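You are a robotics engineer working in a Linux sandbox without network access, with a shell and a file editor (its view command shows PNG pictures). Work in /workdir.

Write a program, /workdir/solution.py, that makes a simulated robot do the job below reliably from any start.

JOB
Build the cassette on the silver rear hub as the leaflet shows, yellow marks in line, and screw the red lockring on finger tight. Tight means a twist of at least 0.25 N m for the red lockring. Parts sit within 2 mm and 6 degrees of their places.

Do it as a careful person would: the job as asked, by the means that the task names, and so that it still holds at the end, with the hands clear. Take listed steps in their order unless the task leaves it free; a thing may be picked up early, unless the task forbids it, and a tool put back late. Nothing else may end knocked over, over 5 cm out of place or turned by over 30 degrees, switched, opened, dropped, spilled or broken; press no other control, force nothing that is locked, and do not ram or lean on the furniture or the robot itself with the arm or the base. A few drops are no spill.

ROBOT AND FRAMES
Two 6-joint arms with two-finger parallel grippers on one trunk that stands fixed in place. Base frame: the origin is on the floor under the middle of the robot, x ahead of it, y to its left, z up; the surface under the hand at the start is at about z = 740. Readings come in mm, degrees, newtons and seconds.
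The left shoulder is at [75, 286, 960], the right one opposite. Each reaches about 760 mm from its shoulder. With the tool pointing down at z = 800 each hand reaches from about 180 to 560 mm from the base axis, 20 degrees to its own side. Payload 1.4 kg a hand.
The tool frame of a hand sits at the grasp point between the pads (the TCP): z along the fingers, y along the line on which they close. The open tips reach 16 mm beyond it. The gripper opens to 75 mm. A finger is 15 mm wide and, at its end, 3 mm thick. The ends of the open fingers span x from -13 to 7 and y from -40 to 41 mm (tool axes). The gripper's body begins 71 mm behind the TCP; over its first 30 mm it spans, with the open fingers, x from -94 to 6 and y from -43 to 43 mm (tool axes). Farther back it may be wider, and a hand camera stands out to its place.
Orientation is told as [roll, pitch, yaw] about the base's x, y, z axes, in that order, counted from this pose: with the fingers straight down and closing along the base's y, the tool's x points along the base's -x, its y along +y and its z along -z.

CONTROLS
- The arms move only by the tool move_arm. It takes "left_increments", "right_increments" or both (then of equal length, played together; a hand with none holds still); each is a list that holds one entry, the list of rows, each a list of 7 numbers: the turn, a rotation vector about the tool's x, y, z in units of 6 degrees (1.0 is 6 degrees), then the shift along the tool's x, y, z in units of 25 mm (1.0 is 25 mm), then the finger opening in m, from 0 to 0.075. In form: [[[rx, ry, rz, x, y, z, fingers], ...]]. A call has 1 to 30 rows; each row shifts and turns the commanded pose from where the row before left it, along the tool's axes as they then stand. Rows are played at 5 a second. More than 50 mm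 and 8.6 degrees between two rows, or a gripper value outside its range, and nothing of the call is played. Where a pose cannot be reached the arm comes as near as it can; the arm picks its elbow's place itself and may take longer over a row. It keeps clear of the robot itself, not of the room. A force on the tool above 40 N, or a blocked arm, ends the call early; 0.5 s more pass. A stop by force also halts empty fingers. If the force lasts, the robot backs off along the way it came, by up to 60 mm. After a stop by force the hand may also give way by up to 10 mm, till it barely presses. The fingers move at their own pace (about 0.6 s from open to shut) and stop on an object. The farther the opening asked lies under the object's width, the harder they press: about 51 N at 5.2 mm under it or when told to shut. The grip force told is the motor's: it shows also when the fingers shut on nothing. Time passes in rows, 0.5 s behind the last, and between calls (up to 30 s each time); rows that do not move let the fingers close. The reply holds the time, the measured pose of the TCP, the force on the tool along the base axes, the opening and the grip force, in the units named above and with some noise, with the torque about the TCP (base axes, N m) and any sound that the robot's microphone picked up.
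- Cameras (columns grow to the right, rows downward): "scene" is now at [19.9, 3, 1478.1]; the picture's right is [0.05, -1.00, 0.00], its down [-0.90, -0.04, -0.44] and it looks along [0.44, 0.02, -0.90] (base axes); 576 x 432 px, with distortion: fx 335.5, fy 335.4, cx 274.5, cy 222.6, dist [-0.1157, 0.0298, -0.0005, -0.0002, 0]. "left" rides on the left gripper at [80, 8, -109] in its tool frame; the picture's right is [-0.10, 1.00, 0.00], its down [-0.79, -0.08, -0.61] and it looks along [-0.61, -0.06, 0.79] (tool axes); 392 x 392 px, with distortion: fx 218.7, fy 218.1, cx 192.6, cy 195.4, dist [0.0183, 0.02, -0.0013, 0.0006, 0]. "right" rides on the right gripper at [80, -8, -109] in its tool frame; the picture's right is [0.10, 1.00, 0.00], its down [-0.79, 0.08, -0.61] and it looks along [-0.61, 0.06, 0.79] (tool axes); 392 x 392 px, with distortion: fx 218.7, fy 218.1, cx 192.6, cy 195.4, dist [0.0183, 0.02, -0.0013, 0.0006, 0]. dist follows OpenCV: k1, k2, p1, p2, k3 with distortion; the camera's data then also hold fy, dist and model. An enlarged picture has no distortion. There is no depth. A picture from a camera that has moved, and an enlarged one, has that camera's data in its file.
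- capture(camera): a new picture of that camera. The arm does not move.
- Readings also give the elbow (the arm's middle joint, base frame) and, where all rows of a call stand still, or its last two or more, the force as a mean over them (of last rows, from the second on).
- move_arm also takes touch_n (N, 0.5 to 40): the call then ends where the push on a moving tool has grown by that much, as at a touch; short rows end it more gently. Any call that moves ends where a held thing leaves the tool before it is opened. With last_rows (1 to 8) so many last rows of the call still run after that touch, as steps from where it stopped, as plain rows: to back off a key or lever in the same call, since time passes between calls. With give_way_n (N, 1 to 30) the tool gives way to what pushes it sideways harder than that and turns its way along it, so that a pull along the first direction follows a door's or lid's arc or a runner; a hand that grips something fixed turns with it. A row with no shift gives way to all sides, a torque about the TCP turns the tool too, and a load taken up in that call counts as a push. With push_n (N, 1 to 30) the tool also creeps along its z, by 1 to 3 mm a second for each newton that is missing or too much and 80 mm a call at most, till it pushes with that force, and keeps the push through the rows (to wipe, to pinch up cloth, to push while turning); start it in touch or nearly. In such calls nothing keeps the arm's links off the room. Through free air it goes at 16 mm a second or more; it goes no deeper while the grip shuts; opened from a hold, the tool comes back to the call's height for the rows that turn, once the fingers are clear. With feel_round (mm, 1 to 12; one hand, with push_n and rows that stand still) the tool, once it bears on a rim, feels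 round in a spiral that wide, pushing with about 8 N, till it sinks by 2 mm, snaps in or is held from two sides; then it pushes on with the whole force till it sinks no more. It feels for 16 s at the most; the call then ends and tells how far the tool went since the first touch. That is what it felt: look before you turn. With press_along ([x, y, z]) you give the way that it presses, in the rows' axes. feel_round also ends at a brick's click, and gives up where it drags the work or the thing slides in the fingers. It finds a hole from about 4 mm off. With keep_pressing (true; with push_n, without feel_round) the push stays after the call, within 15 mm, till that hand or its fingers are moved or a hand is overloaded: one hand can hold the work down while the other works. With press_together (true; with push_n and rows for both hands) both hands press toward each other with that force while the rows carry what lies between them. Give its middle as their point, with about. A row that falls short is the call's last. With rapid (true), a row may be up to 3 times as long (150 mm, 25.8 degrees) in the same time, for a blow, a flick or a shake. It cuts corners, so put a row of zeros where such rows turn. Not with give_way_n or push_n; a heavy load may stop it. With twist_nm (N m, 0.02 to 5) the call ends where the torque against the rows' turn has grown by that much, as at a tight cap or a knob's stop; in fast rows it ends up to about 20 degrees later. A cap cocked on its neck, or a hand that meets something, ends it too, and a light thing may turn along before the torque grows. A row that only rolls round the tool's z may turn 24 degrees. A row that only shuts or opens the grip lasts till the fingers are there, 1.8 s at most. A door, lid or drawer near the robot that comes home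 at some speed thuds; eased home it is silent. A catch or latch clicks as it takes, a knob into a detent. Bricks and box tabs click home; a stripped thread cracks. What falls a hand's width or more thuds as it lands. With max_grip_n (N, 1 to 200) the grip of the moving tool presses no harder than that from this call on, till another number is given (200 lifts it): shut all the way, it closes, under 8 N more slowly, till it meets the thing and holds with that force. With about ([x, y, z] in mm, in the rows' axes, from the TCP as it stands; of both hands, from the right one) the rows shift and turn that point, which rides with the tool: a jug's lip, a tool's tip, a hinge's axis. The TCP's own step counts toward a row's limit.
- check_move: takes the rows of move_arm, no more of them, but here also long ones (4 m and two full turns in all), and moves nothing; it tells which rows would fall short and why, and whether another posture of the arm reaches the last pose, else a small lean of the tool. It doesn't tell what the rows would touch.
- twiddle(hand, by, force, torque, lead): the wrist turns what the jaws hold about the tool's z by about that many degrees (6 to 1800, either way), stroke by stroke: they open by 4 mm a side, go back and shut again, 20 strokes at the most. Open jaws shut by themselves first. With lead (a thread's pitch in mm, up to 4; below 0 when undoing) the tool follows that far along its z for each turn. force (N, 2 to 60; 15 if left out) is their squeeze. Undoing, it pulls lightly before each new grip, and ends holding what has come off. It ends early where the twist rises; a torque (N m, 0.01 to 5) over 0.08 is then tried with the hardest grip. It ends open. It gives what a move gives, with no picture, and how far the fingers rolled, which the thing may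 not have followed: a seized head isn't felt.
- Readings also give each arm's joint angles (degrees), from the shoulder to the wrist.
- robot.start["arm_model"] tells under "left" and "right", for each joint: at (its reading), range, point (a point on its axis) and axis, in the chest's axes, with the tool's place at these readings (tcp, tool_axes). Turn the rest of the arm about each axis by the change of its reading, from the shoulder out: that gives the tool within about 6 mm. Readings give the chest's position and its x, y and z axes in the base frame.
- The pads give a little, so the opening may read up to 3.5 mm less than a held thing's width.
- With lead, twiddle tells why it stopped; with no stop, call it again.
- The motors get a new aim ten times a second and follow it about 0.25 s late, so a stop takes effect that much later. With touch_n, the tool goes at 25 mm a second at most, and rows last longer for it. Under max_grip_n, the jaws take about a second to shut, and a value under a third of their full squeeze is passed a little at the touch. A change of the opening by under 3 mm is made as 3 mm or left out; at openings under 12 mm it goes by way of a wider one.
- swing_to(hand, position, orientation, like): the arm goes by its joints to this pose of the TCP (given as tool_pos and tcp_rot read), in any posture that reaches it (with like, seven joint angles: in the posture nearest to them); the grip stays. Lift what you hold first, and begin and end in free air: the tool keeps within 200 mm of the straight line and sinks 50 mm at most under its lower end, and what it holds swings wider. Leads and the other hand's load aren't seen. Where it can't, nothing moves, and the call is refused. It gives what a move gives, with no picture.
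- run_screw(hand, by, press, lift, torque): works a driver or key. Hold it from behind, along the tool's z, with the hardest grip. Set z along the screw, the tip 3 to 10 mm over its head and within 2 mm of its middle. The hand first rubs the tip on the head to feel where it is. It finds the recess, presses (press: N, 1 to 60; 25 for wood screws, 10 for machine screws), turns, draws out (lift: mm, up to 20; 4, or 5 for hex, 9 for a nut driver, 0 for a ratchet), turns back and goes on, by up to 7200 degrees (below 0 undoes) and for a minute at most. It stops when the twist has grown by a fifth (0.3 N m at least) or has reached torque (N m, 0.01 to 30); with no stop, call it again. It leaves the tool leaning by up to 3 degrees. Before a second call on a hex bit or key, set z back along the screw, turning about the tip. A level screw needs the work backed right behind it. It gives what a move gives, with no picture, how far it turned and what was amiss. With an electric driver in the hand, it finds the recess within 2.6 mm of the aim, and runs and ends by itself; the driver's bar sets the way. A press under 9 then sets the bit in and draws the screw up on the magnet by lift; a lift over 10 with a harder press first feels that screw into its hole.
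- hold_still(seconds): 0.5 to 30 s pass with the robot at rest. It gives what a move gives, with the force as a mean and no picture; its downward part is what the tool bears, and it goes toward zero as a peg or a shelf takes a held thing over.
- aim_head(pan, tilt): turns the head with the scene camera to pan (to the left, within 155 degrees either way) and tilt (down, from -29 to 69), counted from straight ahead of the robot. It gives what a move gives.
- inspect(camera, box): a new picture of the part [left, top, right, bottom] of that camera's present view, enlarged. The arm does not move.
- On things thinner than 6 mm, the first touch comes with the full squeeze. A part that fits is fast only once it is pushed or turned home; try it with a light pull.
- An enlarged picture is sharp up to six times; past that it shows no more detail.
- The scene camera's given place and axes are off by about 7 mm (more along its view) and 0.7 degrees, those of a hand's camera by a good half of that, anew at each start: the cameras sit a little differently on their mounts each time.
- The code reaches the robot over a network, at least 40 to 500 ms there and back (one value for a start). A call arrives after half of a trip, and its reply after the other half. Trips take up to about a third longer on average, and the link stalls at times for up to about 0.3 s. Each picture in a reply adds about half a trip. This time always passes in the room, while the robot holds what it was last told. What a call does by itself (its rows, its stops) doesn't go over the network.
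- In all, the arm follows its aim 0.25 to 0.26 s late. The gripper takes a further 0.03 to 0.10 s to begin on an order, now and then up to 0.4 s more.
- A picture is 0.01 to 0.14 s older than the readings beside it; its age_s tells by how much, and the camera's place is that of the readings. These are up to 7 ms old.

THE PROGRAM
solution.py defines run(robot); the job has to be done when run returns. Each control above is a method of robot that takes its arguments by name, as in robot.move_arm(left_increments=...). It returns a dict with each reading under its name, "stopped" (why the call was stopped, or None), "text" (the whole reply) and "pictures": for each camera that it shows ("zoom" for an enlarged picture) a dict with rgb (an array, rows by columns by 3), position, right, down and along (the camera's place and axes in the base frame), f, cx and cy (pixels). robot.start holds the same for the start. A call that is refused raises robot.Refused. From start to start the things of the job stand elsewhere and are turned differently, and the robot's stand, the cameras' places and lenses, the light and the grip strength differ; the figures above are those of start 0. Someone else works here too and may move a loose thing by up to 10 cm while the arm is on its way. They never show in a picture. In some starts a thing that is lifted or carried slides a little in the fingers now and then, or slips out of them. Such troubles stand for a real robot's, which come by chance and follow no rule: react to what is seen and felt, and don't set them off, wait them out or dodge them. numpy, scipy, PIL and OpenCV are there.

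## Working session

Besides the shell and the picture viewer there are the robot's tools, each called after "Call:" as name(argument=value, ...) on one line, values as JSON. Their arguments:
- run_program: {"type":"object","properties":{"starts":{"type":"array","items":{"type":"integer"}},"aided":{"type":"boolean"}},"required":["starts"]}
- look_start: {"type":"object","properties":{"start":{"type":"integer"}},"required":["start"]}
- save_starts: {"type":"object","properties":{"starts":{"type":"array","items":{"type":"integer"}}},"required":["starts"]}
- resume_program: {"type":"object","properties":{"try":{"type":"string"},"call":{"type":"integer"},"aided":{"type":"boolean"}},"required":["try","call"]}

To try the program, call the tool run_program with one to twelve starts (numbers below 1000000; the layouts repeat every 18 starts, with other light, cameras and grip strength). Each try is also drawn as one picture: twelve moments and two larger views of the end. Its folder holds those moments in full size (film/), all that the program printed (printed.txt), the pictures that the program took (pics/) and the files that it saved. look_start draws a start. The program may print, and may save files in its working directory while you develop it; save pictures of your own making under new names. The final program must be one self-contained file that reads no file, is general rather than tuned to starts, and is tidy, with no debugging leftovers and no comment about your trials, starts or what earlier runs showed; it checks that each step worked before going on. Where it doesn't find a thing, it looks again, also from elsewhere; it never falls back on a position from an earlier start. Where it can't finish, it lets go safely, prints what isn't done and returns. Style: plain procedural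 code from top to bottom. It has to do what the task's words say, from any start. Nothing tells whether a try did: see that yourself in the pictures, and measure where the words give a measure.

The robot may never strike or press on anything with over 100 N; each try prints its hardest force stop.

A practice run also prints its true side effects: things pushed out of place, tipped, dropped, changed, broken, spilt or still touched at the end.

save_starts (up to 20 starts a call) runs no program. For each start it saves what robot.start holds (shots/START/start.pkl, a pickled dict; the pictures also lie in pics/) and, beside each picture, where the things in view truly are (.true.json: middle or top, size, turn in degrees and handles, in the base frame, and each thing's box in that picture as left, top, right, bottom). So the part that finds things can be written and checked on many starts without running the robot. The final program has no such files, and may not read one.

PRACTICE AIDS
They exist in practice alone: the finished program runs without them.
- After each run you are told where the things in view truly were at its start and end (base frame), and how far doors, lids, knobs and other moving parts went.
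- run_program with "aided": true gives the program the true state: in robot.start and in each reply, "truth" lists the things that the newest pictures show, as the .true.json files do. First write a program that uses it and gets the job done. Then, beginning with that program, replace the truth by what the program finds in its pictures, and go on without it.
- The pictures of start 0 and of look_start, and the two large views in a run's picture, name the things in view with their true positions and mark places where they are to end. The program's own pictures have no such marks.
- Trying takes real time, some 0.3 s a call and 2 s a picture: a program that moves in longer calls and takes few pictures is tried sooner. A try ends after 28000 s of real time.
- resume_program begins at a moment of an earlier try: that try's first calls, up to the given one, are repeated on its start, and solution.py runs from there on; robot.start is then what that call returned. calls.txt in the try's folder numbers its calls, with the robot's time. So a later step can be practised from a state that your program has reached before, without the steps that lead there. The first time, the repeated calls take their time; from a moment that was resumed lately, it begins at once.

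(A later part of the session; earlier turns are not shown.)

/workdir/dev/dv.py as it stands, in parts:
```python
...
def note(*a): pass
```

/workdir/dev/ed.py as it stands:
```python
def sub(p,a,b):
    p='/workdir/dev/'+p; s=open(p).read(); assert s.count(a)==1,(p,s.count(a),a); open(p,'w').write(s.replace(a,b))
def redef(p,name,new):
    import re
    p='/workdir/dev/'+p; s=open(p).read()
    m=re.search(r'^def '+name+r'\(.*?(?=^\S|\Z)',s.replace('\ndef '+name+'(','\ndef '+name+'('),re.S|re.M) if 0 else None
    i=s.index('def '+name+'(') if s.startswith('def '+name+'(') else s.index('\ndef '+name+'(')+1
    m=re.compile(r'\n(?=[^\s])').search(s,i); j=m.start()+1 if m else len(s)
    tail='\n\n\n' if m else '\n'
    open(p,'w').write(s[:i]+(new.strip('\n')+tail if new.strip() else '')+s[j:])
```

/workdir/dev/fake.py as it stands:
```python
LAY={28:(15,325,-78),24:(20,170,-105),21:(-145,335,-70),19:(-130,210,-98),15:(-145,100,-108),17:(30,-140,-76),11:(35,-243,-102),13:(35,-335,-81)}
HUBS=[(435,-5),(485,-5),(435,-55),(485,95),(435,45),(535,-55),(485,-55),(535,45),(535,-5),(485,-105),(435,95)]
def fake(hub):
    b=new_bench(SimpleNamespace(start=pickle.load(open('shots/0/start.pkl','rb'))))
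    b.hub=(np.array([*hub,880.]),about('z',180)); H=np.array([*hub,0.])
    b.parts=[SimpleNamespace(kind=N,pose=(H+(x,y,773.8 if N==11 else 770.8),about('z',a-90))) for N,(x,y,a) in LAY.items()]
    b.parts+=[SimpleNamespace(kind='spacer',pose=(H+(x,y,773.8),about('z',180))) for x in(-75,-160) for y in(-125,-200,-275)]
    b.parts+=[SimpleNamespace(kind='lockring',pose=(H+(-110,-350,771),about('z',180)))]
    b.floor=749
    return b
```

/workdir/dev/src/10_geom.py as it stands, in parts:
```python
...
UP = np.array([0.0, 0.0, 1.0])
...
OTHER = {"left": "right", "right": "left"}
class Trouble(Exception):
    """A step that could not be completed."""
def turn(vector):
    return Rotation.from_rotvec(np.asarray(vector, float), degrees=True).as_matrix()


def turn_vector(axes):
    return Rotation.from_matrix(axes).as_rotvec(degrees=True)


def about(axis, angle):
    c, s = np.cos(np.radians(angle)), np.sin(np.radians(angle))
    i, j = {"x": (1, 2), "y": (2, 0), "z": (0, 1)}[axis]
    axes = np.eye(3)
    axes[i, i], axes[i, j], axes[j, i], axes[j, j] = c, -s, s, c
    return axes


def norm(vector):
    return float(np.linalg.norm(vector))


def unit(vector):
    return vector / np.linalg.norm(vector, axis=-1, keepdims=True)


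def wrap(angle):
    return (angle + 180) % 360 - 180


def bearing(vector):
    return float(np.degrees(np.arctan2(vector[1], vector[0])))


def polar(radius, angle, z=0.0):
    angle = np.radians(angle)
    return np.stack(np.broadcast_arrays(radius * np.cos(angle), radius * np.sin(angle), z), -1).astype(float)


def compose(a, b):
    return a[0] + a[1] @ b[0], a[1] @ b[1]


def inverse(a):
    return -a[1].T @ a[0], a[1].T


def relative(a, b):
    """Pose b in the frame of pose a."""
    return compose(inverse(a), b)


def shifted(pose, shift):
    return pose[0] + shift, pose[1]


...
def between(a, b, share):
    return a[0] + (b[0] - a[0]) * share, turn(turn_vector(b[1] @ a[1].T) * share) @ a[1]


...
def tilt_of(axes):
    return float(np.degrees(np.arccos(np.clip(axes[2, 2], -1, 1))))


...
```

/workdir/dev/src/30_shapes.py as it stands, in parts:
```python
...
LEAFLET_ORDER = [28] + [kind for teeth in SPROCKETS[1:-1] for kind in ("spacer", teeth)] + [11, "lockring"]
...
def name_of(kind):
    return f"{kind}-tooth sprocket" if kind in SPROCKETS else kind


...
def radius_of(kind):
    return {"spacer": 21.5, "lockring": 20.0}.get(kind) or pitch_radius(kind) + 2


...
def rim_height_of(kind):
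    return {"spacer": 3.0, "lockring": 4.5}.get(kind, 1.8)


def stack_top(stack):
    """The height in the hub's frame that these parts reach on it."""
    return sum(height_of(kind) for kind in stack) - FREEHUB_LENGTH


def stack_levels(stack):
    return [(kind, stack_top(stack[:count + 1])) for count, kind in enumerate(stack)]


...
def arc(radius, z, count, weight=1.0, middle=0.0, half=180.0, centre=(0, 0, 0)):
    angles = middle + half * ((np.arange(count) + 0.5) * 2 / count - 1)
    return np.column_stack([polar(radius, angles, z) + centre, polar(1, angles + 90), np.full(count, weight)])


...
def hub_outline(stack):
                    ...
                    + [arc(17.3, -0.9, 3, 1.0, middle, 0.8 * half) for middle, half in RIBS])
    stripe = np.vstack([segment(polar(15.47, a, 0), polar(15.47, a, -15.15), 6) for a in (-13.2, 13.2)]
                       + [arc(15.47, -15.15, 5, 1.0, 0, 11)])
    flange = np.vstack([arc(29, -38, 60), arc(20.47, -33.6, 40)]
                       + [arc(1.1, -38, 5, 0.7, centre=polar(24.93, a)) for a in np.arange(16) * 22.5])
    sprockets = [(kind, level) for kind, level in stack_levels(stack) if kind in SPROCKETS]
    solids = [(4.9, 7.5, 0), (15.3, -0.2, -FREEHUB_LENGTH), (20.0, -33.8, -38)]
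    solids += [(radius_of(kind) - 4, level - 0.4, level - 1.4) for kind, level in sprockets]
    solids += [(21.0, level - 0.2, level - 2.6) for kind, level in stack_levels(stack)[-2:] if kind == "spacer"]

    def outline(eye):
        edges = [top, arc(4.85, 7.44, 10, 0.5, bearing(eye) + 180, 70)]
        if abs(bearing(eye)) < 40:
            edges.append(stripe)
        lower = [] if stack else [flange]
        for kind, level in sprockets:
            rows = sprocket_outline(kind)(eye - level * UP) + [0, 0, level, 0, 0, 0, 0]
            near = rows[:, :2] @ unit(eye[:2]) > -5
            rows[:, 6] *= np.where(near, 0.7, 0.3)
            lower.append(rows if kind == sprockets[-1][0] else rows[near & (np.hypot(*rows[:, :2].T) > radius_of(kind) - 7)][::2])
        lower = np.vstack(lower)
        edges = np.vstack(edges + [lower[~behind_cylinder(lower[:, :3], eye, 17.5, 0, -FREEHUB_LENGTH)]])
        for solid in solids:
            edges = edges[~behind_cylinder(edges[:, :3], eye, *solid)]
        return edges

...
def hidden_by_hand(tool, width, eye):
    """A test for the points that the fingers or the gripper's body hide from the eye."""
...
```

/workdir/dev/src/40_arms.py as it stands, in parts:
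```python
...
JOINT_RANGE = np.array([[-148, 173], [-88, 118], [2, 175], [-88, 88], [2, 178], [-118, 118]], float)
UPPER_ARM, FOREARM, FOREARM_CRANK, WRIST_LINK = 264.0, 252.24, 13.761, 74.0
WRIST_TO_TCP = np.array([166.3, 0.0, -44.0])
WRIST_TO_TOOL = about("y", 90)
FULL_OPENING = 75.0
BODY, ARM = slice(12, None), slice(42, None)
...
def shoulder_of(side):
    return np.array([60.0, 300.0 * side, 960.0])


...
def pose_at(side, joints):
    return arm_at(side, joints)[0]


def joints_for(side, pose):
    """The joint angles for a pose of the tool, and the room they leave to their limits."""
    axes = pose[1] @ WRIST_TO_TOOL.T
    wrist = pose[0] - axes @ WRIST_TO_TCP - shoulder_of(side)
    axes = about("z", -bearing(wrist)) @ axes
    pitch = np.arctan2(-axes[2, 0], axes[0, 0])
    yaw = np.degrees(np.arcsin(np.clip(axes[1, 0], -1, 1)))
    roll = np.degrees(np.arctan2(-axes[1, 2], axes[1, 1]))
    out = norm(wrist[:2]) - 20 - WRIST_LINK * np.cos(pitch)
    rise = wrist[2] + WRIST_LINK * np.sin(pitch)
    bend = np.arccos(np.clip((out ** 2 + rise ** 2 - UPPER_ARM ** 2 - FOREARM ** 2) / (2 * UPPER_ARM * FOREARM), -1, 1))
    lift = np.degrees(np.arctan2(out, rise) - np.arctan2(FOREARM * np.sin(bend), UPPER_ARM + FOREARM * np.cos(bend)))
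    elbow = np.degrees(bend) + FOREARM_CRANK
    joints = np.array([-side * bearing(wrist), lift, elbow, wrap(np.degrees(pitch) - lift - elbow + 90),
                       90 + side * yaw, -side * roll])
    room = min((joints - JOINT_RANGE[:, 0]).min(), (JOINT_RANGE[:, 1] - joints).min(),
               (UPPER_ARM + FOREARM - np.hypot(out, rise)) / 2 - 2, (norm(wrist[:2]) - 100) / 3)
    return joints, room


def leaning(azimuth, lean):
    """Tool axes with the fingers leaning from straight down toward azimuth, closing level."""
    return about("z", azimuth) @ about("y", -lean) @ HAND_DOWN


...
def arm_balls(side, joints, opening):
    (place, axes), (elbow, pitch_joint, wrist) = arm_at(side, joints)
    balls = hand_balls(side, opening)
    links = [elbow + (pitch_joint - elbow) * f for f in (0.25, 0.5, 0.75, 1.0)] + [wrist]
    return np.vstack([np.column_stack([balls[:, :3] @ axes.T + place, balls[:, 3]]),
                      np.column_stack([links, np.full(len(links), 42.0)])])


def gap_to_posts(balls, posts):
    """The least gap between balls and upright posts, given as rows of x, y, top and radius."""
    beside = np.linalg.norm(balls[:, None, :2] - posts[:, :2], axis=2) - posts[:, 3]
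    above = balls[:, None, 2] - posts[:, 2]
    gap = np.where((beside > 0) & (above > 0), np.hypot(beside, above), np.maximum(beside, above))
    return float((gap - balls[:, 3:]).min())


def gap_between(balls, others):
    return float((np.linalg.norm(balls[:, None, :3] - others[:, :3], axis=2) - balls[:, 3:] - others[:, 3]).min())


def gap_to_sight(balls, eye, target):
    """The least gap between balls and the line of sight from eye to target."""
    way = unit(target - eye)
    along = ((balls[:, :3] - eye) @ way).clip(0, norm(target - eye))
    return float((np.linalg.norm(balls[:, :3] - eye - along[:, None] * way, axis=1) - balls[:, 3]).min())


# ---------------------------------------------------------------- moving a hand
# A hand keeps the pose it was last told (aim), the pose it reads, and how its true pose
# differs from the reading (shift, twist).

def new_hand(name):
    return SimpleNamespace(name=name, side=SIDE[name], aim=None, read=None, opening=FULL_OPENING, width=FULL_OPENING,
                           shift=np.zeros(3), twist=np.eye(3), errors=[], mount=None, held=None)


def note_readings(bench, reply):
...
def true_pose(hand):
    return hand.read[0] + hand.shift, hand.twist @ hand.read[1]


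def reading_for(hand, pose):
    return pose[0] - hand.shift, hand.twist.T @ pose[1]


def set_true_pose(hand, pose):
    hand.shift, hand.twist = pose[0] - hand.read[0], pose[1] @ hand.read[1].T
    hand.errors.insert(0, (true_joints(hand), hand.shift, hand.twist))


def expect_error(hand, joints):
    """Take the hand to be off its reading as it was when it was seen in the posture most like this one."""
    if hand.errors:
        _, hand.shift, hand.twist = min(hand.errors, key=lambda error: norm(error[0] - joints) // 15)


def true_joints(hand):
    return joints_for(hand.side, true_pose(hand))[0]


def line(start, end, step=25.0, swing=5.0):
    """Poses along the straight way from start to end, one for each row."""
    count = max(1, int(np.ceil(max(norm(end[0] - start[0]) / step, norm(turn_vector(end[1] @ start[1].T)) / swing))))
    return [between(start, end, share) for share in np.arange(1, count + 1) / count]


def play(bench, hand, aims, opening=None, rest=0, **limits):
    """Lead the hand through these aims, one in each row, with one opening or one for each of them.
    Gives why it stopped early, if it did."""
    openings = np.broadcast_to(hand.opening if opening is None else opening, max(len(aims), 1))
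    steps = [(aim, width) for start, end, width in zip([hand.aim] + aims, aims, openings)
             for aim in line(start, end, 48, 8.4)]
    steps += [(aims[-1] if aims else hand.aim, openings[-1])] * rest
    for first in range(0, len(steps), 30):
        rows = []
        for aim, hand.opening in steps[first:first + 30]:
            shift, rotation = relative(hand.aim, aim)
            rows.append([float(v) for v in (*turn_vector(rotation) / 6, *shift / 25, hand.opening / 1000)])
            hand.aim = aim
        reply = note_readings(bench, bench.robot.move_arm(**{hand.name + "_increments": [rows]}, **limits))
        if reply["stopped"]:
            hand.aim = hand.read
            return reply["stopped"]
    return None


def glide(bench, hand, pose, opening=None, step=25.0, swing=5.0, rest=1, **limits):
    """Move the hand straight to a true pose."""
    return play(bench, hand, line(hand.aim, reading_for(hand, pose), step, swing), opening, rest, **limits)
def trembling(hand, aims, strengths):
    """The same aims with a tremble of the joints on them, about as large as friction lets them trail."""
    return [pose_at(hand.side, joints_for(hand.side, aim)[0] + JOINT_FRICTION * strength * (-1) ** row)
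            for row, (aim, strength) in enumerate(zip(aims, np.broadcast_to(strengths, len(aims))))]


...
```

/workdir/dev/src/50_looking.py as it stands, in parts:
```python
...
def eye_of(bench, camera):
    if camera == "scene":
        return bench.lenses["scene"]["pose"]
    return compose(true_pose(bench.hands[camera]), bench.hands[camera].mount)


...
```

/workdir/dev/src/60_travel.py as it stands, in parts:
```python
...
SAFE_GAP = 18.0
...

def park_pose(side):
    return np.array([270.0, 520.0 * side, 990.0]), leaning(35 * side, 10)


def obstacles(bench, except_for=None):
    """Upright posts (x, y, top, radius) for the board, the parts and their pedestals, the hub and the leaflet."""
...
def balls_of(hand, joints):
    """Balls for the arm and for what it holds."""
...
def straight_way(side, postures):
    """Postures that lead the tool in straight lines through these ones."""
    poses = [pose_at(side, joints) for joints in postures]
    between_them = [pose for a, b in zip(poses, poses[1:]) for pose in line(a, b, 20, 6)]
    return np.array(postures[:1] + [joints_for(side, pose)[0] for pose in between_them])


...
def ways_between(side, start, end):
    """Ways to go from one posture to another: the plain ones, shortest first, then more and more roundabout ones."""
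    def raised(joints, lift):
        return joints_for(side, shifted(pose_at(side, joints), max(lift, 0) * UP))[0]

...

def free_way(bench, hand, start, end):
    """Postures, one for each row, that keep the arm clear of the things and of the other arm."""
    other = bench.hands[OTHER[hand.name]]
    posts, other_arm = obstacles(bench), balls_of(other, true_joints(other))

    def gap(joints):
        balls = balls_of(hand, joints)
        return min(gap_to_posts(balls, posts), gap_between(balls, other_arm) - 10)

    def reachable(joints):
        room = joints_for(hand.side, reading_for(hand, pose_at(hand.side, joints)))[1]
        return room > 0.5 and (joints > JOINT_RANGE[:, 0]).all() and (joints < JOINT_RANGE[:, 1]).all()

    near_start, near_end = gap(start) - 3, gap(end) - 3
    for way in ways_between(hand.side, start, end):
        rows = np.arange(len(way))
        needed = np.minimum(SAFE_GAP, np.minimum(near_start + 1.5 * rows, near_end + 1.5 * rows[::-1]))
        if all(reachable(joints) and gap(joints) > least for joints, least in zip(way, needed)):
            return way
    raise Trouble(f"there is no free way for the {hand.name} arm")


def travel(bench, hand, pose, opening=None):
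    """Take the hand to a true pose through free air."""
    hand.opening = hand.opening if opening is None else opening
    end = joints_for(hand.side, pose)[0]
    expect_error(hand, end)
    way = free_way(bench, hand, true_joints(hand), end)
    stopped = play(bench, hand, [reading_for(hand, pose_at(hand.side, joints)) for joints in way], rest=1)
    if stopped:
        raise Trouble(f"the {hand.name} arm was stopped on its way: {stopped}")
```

```bash
cd /workdir; grep -ci crack runs/025_start1/log.txt; cp -r dev/src dev/src_v1
python3 - <<'E'
exec(open('dev/ed.py').read())
A='src/40_arms.py'
redef(A,'joints_for','''
def joints_for(side, pose):
    """The joint angles for a pose of the tool; beyond its reach, those of the stretched arm."""
    axes = pose[1] @ WRIST_TO_TOOL.T
    wrist = pose[0] - axes @ WRIST_TO_TCP - shoulder_of(side)
    axes = about("z", -bearing(wrist)) @ axes
    pitch = np.arctan2(-axes[2, 0], axes[0, 0])
    yaw = np.degrees(np.arcsin(np.clip(axes[1, 0], -1, 1)))
    roll = np.degrees(np.arctan2(-axes[1, 2], axes[1, 1]))
    out = norm(wrist[:2]) - 20 - WRIST_LINK * np.cos(pitch)
    rise = wrist[2] + WRIST_LINK * np.sin(pitch)
    bend = np.arccos(np.clip((out ** 2 + rise ** 2 - UPPER_ARM ** 2 - FOREARM ** 2) / (2 * UPPER_ARM * FOREARM), -1, 1))
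    lift = np.degrees(np.arctan2(out, rise) - np.arctan2(FOREARM * np.sin(bend), UPPER_ARM + FOREARM * np.cos(bend)))
    elbow = np.degrees(bend) + FOREARM_CRANK
    return np.array([-side * bearing(wrist), lift, elbow, wrap(np.degrees(pitch) - lift - elbow + 90),
                     90 + side * yaw, -side * roll])


def room_of(joints):
    """How far a posture is from the joints' limits, from the stretched arm and from a wrist over the shoulder."""
    lift, forearm, pitch = np.radians(np.cumsum(joints[1:4]) - [0, FOREARM_CRANK, 0])
    out = UPPER_ARM * np.sin(lift) + FOREARM * np.sin(forearm) + WRIST_LINK * np.sin(pitch)
    return min((joints - JOINT_RANGE[:, 0]).min(), (JOINT_RANGE[:, 1] - joints).min(), (joints[2] - 30) / 1.5, (out - 80) / 3)
''')
sub(A,'''# A hand keeps the pose it was last told (aim), the pose it reads, and how its true pose
# differs from the reading (shift, twist).''','''# A hand keeps the pose it was last told (aim), the pose it reads, how its true pose differs
# from the reading just now (shift, twist), and how its joints did each time it was seen (misreadings).''')
sub(A,'errors=[], mount=None','misreadings=[], offsets=np.zeros(6), mount=None')
redef(A,'set_true_pose','''
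def set_true_pose(hand, pose):
    hand.shift, hand.twist = pose[0] - hand.read[0], pose[1] @ hand.read[1].T
    hand.misreadings.append(true_joints(hand) - joints_for(hand.side, hand.read))
    hand.offsets = np.median(hand.misreadings, axis=0)
''')
redef(A,'expect_error','''
def expect_offsets(hand, joints):
    """In this true posture, take the joints to be off their readings as they usually are."""
    true, read = pose_at(hand.side, joints), pose_at(hand.side, joints - hand.offsets)
    hand.shift, hand.twist = true[0] - read[0], true[1] @ read[1].T
''')
sub(A,'return joints_for(hand.side, true_pose(hand))[0]','return joints_for(hand.side, true_pose(hand))')
sub(A,'joints_for(hand.side, aim)[0] + JOINT','joints_for(hand.side, aim) + JOINT')
redef(A,'play','''
def play(bench, hand, aims, opening=None, rest=0, **limits):
    """Lead the hand through these aims, one in each row, with one opening or one for each of them.
    Tells whether the twist limit ended the move; any other early stop is trouble."""
    openings = np.broadcast_to(hand.opening if opening is None else opening, max(len(aims), 1))
    steps = [(aim, width) for start, end, width in zip([hand.aim] + aims, aims, openings)
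             for aim in line(start, end, 48, 8.4)]
    steps += [(aims[-1] if aims else hand.aim, openings[-1])] * rest
    for first in range(0, len(steps), 30):
        rows = []
        for aim, hand.opening in steps[first:first + 30]:
            shift, rotation = relative(hand.aim, aim)
            rows.append([float(v) for v in (*turn_vector(rotation) / 6, *shift / 25, hand.opening / 1000)])
            hand.aim = aim
        stopped = note_readings(bench, bench.robot.move_arm(**{hand.name + "_increments": [rows]}, **limits))["stopped"]
        if stopped:
            hand.aim = hand.read
            if "torque grew" in stopped:
                return True
            raise Trouble(f"the {hand.name} arm was {stopped}")
    return False
''')
redef(A,'glide','''
def glide(bench, hand, pose):
    """Move the hand straight to a true pose nearby."""
    play(bench, hand, line(hand.aim, reading_for(hand, pose), 10), rest=1)
''')
redef(A,'settle','''
def settle(bench, hand, pose, trust=0.5):
    """Move to a true pose and shake the joints' friction out there. The reading then tells where the aim lies."""
    way = line(hand.aim, reading_for(hand, pose), 8, 3)
    aims = trembling(hand, way + way[-1:] * 15, np.r_[np.full(len(way) - 1, 1.8), np.linspace(1.8, 0.5, 16)])
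    play(bench, hand, aims + way[-1:])
    note("settled", hand.read[0] - hand.aim[0], turn_vector(hand.read[1] @ hand.aim[1].T))
    hand.aim = between(hand.aim, hand.read, trust)
''')
T='src/60_travel.py'
sub(T,'[joints_for(side, pose)[0] for pose in between_them]','[joints_for(side, pose) for pose in between_them]')
sub(T,'max(lift, 0) * UP))[0]','max(lift, 0) * UP))')
redef(T,'free_way','''
def free_way(bench, hand, start, end):
    """Postures, one for each row, that keep the arm clear of the things and of the other arm."""
    other = bench.hands[OTHER[hand.name]]
    posts, other_arm = obstacles(bench), balls_of(other, true_joints(other))

    def gap(joints):
        balls = balls_of(hand, joints)
        return min(gap_to_posts(balls, posts), gap_between(balls, other_arm) - 10)

    near_start, near_end = gap(start) - 3, gap(end) - 3
    least_room = min(2.0, room_of(start - hand.offsets) - 0.5, room_of(end - hand.offsets) - 0.5)
    for way in ways_between(hand.side, start, end):
        rows = np.arange(len(way))
        needed = np.minimum(SAFE_GAP, np.minimum(near_start + 1.5 * rows, near_end + 1.5 * rows[::-1]))
        if all(room_of(joints - hand.offsets) > least_room and gap(joints) > least for joints, least in zip(way, needed)):
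            return way
    raise Trouble(f"there is no free way for the {hand.name} arm")
''')
redef(T,'travel','''
def travel(bench, hand, pose, opening=None):
    """Take the hand to a true pose through free air."""
    hand.opening = hand.opening if opening is None else opening
    start, end = true_joints(hand), joints_for(hand.side, pose)
    way = free_way(bench, hand, start, end)
    offsets = np.linspace(start - joints_for(hand.side, hand.aim), hand.offsets, len(way) + 1)[1:]
    try:
        play(bench, hand, [pose_at(hand.side, joints) for joints in way - offsets], rest=1)
    finally:
        expect_offsets(hand, joints_for(hand.side, hand.read) + hand.offsets)


def park(bench, hand):
    pose = np.array([270.0, 520.0 * hand.side, 990.0]), leaning(35 * hand.side, 10)
    if norm(true_pose(hand)[0] - pose[0]) > 40:
        travel(bench, hand, pose, hand.opening if hand.held else FULL_OPENING)
        settle(bench, hand, pose, trust=0.9)
''')
redef(T,'park_pose','')
S='src/30_shapes.py'
redef(S,'flanks','')
sub(S,'''        edges = [top, arc(4.85, 7.44, 10, 0.5, bearing(eye) + 180, 70)]
        if abs(bearing(eye)) < 40:
            edges.append(stripe)
''','''        edges = [top, arc(4.85, 7.44, 10, 0.5, bearing(eye) + 180, 70)] + [stripe] * (abs(bearing(eye)) < 40)
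        edges = [] if "lockring" in stack else edges
''')
sub(S,'''    solids += [(21.0, level - 0.2, level - 2.6) for kind, level in stack_levels(stack)[-2:] if kind == "spacer"]
''','''    solids += [(21.0, level - 0.2, level - 2.6) for kind, level in stack_levels(stack)[-2:] if kind == "spacer"]
    solids += [(20.0, level + 1, level - 10) for kind, level in stack_levels(stack) if kind == "lockring"]
''')
E
cat > dev/src/70_grasps.py <<'E'
# ---------------------------------------------------------------- choosing a grasp
# Parts that fit between the fingers are taken by the rim. The wider sprockets are pinched by
# their faces where they overhang the pedestal: the hand comes in pitched, to clear the board.

TIP_DEPTH = {"spacer": 2.5, "lockring": -1.2, 11: 2.5, 13: 3.0}
PINCH_OPENING = 22.0


def is_pinched(kind):
    return 2 * radius_of(kind) > FULL_OPENING


def rim_grasp(kind, azimuth, lean):
    """The tool's pose in the part's frame, with the fingertips at the rim's lower edge."""
    height = TIP_DEPTH.get(kind, 3.5) + rim_height_of(kind) / 2
    sin, cos = np.sin(np.radians(lean)), np.cos(np.radians(lean))
    inward = min(max(height, 3.0) / max(2 * sin * cos, 0.01), 5.5)
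    contact = np.array([7 - inward * cos, 0, 16 - height / cos + inward * sin])
    axes = leaning(azimuth, lean)
    return -rim_height_of(kind) / 2 * UP - axes @ contact, axes


def pinch_depth(kind):
    return min(18.0, radius_of(kind) - 26)


def pinch_grasp(kind, azimuth, roll, skew, pitch):
    """The tool's pose in the part's frame, pitched about the middle of the pinch."""
    axes = leaning(azimuth, 90 - pitch) @ about("z", roll)
    middle = polar(pinch_depth(kind) / 2 - radius_of(kind), azimuth + skew, -0.9)
    return middle - axes @ [0, 0, 16 - pinch_depth(kind) / 2], axes


def grasps_of(kind):
    """Ways to take and to hold the part: the tool's poses in its frame, how it is tipped on the hub
    to give the wrist room, and the way out in the hub's frame once it is let go."""
    if not is_pinched(kind):
        for azimuth, lean in product(range(0, 360, 10), range(0, 46, 5)):
            hold = rim_grasp(kind, azimuth, lean)
            yield SimpleNamespace(hold=hold, takes=[(hold, 0.3 * lean)], tip=np.eye(3), way_out=45 * UP)
        return
    for azimuth, roll, skew, tip in product(range(0, 360, 5), (90, -90), (0, -25, 25, -45, 45), (0, 2)):
        takes = ((pinch_grasp(kind, azimuth, roll, skew, pitch), 0.4 * (pitch - 22) + 0.1 * abs(skew) + tip)
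                 for pitch in (22, 28, 34, 40))
        yield SimpleNamespace(hold=pinch_grasp(kind, azimuth, roll, skew, 0), takes=takes,
                              tip=turn(polar(tip, azimuth + 90)), way_out=polar(-42, azimuth + skew / 2))


def backward_of(pose):
    """The level direction in which a leaning or pitched hand draws back."""
    along = pose[1][:, 2] - (pose[1][:, 0] if abs(pose[1][2, 1]) < 0.3 else 0)
    return -unit(along * [1, 1, 0])


def ready_pose(kind, pose):
    """Where the hand waits to look at the part before it goes to the pose for taking it."""
    return shifted(pose, 22 * UP + 32 * backward_of(pose) if is_pinched(kind) else 35 * UP)


def release_height(bench, kind):
    """How low the part's underside is brought on the hub: the fingers have to stay clear of the stack."""
    if is_pinched(kind):
        return max(stack_top(bench.stack) + 9, -19.0)
    return stack_top(bench.stack) + (3.5 if kind == "spacer" else 1.0)


def postures_for(hand, poses):
    """The joint angles for all these poses and the least room that they leave, or None."""
    postures, least = [], np.inf
    for pose in poses:
        postures.append(joints_for(hand.side, pose))
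        least = min(least, room_of(postures[-1] - hand.offsets))
        if least < 3:
            return None
    return postures, least


def share_in_sight(side, kind, joints, place, eye):
    """How much of a part that is held at place is not hidden from the eye by the arm that holds it."""
    width = 2.0 if is_pinched(kind) else 2 * radius_of(kind)
    rim = place + polar(radius_of(kind) - 2, np.arange(0, 360, 20))
    by_arm = gap_to_sight(arm_balls(side, joints, FULL_OPENING)[ARM], eye, place)
    return (1 - hidden_by_hand(pose_at(side, joints), width, eye)(rim).mean()) * np.clip(0.5 + by_arm / 30, 0, 1)


def best_grasp(bench, hand, part):
    """This hand's grasp that leaves the most room at the part and at the hub, or None."""
    posts, eye = obstacles(bench, part), eye_of(bench, "scene")[0]
    opening = PINCH_OPENING if is_pinched(part.kind) else FULL_OPENING
    best = None
    for grasp in grasps_of(part.kind):
        at_hub = compose((bench.hub[0], bench.hub[1] @ grasp.tip), grasp.hold)
        lowest = shifted(at_hub, release_height(bench, part.kind) * UP)
        placing = postures_for(hand, [at_hub, shifted(at_hub, 35 * UP), lowest, shifted(lowest, bench.hub[1] @ grasp.way_out)])
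        for take, cost in grasp.takes if placing else []:
            at_part = compose(part.pose, take)
            taking = postures_for(hand, [at_part, ready_pose(part.kind, at_part), shifted(at_part, 60 * UP)])
            if not taking:
                continue
            postures = placing[0] + taking[0]
            gap = min(gap_to_posts(arm_balls(hand.side, joints, opening)[BODY], posts) for joints in postures[2:6])
            sight = share_in_sight(hand.side, part.kind, postures[0], bench.hub[0], eye)
            room = min(placing[1], taking[1])
            score = 6 * min(room, 16) ** 0.5 + 2 * min(gap, 6) + 10 * sight - cost
            if gap > 1 and (best is None or score > best.score):
                best = SimpleNamespace(hand=hand, take=take, hold=grasp.hold, tip=grasp.tip, way_out=grasp.way_out,
                                       postures=postures, score=score)
                best.info = np.array([room, gap, sight])  # note
    return best


def plan_grasp(bench, part):
    """A grasp for the hand on the part's side of the hub, or else for the other one."""
    for hand in sorted(bench.hands.values(), key=lambda hand: hand.side * (bench.hub[0][1] - part.pose[0][1])):
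        grasp = best_grasp(bench, hand, part)
        if grasp:
            return grasp
    raise Trouble(f"neither hand can bring the {name_of(part.kind)} to the hub")


def watch_poses(hand, target):
    """Poses from which the hand's camera sees the target from the side, clear of its own fingers."""
    for azimuth, elevation, distance, roll in product(range(50, 131, 20), (30, 42, 54), (230, 290, 360), range(0, 360, 30)):
        back = polar(np.cos(np.radians(elevation)), azimuth * hand.side, np.sin(np.radians(elevation)))
        right = unit(np.cross(UP, back))
        axes = np.column_stack([right, np.cross(-back, right), -back]) @ about("z", roll) @ about("x", -18)
        yield compose((target + distance * back, axes), inverse(hand.mount)), 0.12 * abs(azimuth - 85) + 0.03 * distance


def go_and_watch(bench, hand, postures):
    """Take this hand to where it sees the hub while the other one goes through these postures."""
    posts, eye, hub = obstacles(bench), eye_of(bench, "scene")[0], bench.hub[0]
    workers = [arm_balls(-hand.side, joints, FULL_OPENING) for joints in postures]
    choices = []
    for pose, cost in watch_poses(hand, hub):
        joints = joints_for(hand.side, pose)
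        room = room_of(joints - hand.offsets)
        if room > 8:
            balls = arm_balls(hand.side, joints, FULL_OPENING)
            gap = min(gap_to_posts(balls, posts), gap_between(balls, np.vstack(workers)) - 20)
            sight = min(gap_to_sight(workers[0][BODY], compose(pose, hand.mount)[0], hub),
                        gap_to_sight(balls, eye, hub) - 30)
            there = norm(pose[0] - true_pose(hand)[0]) + norm(turn_vector(pose[1] @ true_pose(hand)[1].T)) < 30
            score = 0.5 * min(room, 16) + 0.3 * min(gap, 50) + 0.4 * min(sight, 40) - cost + 3 * there
            if gap > 25:
                choices.append((score, pose, there))
    if not choices:
        raise Trouble(f"the {hand.name} hand finds no place to watch the hub from")
    _, pose, there = max(choices, key=lambda choice: choice[0])
    if not there:
        travel(bench, hand, pose, FULL_OPENING)
E
cat > dev/plans.py <<'E'
exec(open('dev/dv.py').read()); exec(open('dev/fake.py').read())
def travel(b,h,p,o=None): h.read=h.aim=p
for hub in HUBS[int(sys.argv[1])::2]:
    b=fake(hub); out=[]; t=time.time()
    for kind in LEAFLET_ORDER:
        part=min((p for p in b.parts if p.kind==kind),key=lambda p:norm(p.pose[0]-b.hub[0]))
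        try:
            g=plan_grasp(b,part); z=(b.hub[1]@g.hold[1])[:,2]
            s=f'{str(kind)[:2]}{g.hand.name[0]} {bearing(z):.0f}/{np.degrees(np.arccos(-(g.take[1])[2,2])):.0f}{"t"*(tilt_of(g.tip)>1)} r{g.info[0]:.0f} g{g.info[1]:.0f} s{g.info[2]:.1f}'
            try: go_and_watch(b,b.hands[OTHER[g.hand.name]],g.postures)
            except Trouble: s+=' NOWATCH'
        except Trouble: s=f'{kind} NONE'
        if kind!='spacer' or len(b.stack) in(1,11) or 'NO' in s: out.append(s)
        b.parts=[p for p in b.parts if p is not part]; b.posts.append((*part.pose[0][:2],b.floor+25,21.5)); b.stack.append(kind)
    print(hub,round(time.time()-t),' | '.join(out),flush=True)
E
python3 dev/plans.py 0 > /tmp/p0 & python3 dev/plans.py 1 > /tmp/p1; wait; cat /tmp/p0 /tmp/p1
```

```text
0
(435, -5) 6 28l -80/68t r11 g8 s0.9 | spr 30/15 r16 g22 s0.6 | 24l 5/50t r11 g10 s0.9 | 21l -85/68t r11 g8 s0.9 | 19l -80/68t r15 g8 s0.8 | 17r 30/15 r16 g26 s0.6 | 15l -30/15 r14 g45 s0.5 | spr 30/15 r15 g58 s0.6 | 13r 30/15 r15 g28 s0.6 | 11r 30/15 r15 g26 s0.6 | lor 30/15 r14 g67 s0.7
(435, -55) 7 28l -85/68t r13 g8 s0.9 | spr 20/10 r18 g14 s0.7 | 24l -0/50t r15 g10 s0.9 | 21l -85/68t r13 g8 s0.9 | 19l -85/68t r17 g8 s0.9 | 17r 20/10 r18 g17 s0.6 | 15l -50/25 r19 g52 s0.4 | spr 20/10 r17 g59 s0.7 | 13r 20/10 r17 g21 s0.7 | 11r 20/10 r16 g22 s0.8 | lor 20/10 r15 g68 s0.7
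(435, 45) 5 28l -75/62t r11 g16 s0.9 | spr 30/25 r21 g34 s0.5 | 24l 10/62t r10 g8 s0.9 | 21l -80/68t r8 g8 s0.9 | 19l -80/68t r9 g8 s0.8 | 17r 30/25 r21 g38 s0.5 | 15l -20/10 r17 g39 s0.7 | spr 30/25 r16 g56 s0.5 | 13r 30/25 r20 g44 s0.5 | 11r 30/25 r20 g45 s0.5 | lor 30/25 r19 g65 s0.5
(485, -55) 6 28l -85/68 r14 g8 s0.9 | spr 20/20 r20 g30 s0.6 | 24l 5/50 r14 g10 s0.9 | 21l -85/68 r15 g8 s0.9 | 19l -85/68 r15 g8 s0.9 | 17r 20/20 r20 g32 s0.6 | 15l -30/35 r22 g50 s0.4 | spr 20/20 r19 g57 s0.6 | 13r 20/20 r19 g37 s0.6 | 11r 20/20 r18 g40 s0.6 | lor 20/20 r17 g66 s0.6
(535, -5) 6 28l -75/68 r13 g8 s0.9 | spr 20/35 r20 g33 s0.4 | 24l 10/62 r18 g8 s0.9 | 21l -80/68 r14 g8 s0.9 | 19l 15/62 r13 g17 s0.9 | 17r 20/35 r20 g26 s0.5 | 15l -30/35 r19 g50 s0.4 | spr 20/35 r19 g54 s0.4 | 13r 20/35 r19 g44 s0.4 | 11r 20/35 r19 g31 s0.4 | lor 20/35 r18 g53 s0.4
(435, 95) 5 28l 15/62t r6 g8 s0.9 | spr 40/30 r18 g34 s0.4 | 24l 15/56t r7 g11 s0.9 | 21l -75/68t r4 g8 s0.9 | 19l -75/50t r6 g10 s0.8 | 17r 50/30 r18 g42 s0.4 | 15l -10/5 r13 g31 s0.8 | spr 40/30 r16 g55 s0.4 | 13r 40/30 r16 g52 s0.4 | 11r 50/30 r16 g47 s0.4 | lor 40/30 r15 g64 s0.4
(485, -5) 5 28l -75/68t r17 g8 s0.9 | spr 30/25 r19 g34 s0.5 | 24l 10/62 r13 g8 s0.9 | 21l -80/68t r15 g8 s0.9 | 19l -80/68 r15 g8 s0.8 | 17r 30/25 r19 g38 s0.5 | 15l -30/25 r17 g52 s0.5 | spr 30/25 r18 g56 s0.5 | 13r 30/25 r18 g44 s0.5 | 11r 30/25 r17 g45 s0.5 | lor 30/25 r16 g65 s0.5
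(485, 95) 4 28l -65/68t r9 g8 s0.9 | spr 40/35 r13 g28 s0.3 | 24l 20/62t r9 g8 s0.9 | 21l -70/68t r11 g8 s0.9 | 19l -70/50t r11 g10 s0.9 | 17r 40/40 r22 g12 s0.3 | 15l -10/15 r18 g50 s0.6 | spr 40/35 r12 g54 s0.3 | 13r 30/40 r20 g39 s0.3 | 11r 30/40 r20 g19 s0.3 | lor 30/40 r19 g41 s0.2
(535, -55) 6 28l -80/68 r18 g8 s0.9 | spr 20/30 r21 g34 s0.5 | 24l 5/50 r18 g10 s0.9 | 21l -80/68 r20 g8 s0.9 | 19l 10/62 r16 g17 s0.9 | 17r 20/30 r21 g38 s0.4 | 15l -40/40 r17 g38 s0.3 | spr 20/30 r20 g55 s0.5 | 13r 20/30 r20 g54 s0.4 | 11r 20/30 r20 g42 s0.5 | lor 20/30 r19 g64 s0.5
(535, 45) 5 28l 15/62t r15 g6 s0.9 | spr 20/40 r18 g24 s0.3 | 24l 15/62 r15 g8 s0.9 | 21l -70/68t r17 g8 s0.9 | 19l 20/62 r9 g17 s0.9 | 17r 30/40 r19 g12 s0.4 | 15l -20/30 r19 g51 s0.5 | spr 20/40 r17 g41 s0.3 | 13r 20/40 r17 g35 s0.4 | 11r 20/40 r16 g19 s0.4 | lor 20/40 r16 g41 s0.3
(485, -105) 8 28l -85/68 r16 g8 s0.9 | spr 10/15 r20 g25 s0.7 | 24l -0/50 r19 g10 s0.9 | 21l -90/68 r16 g8 s0.9 | 19l -90/68 r16 g5 s0.9 | 17r 10/15 r20 g25 s0.6 | 15l -50/40 r19 g34 s0.3 | spr 10/15 r19 g58 s0.7 | 13r 10/15 r19 g31 s0.7 | 11r 10/15 r18 g31 s0.7 | lor 10/15 r17 g67 s0.7
```

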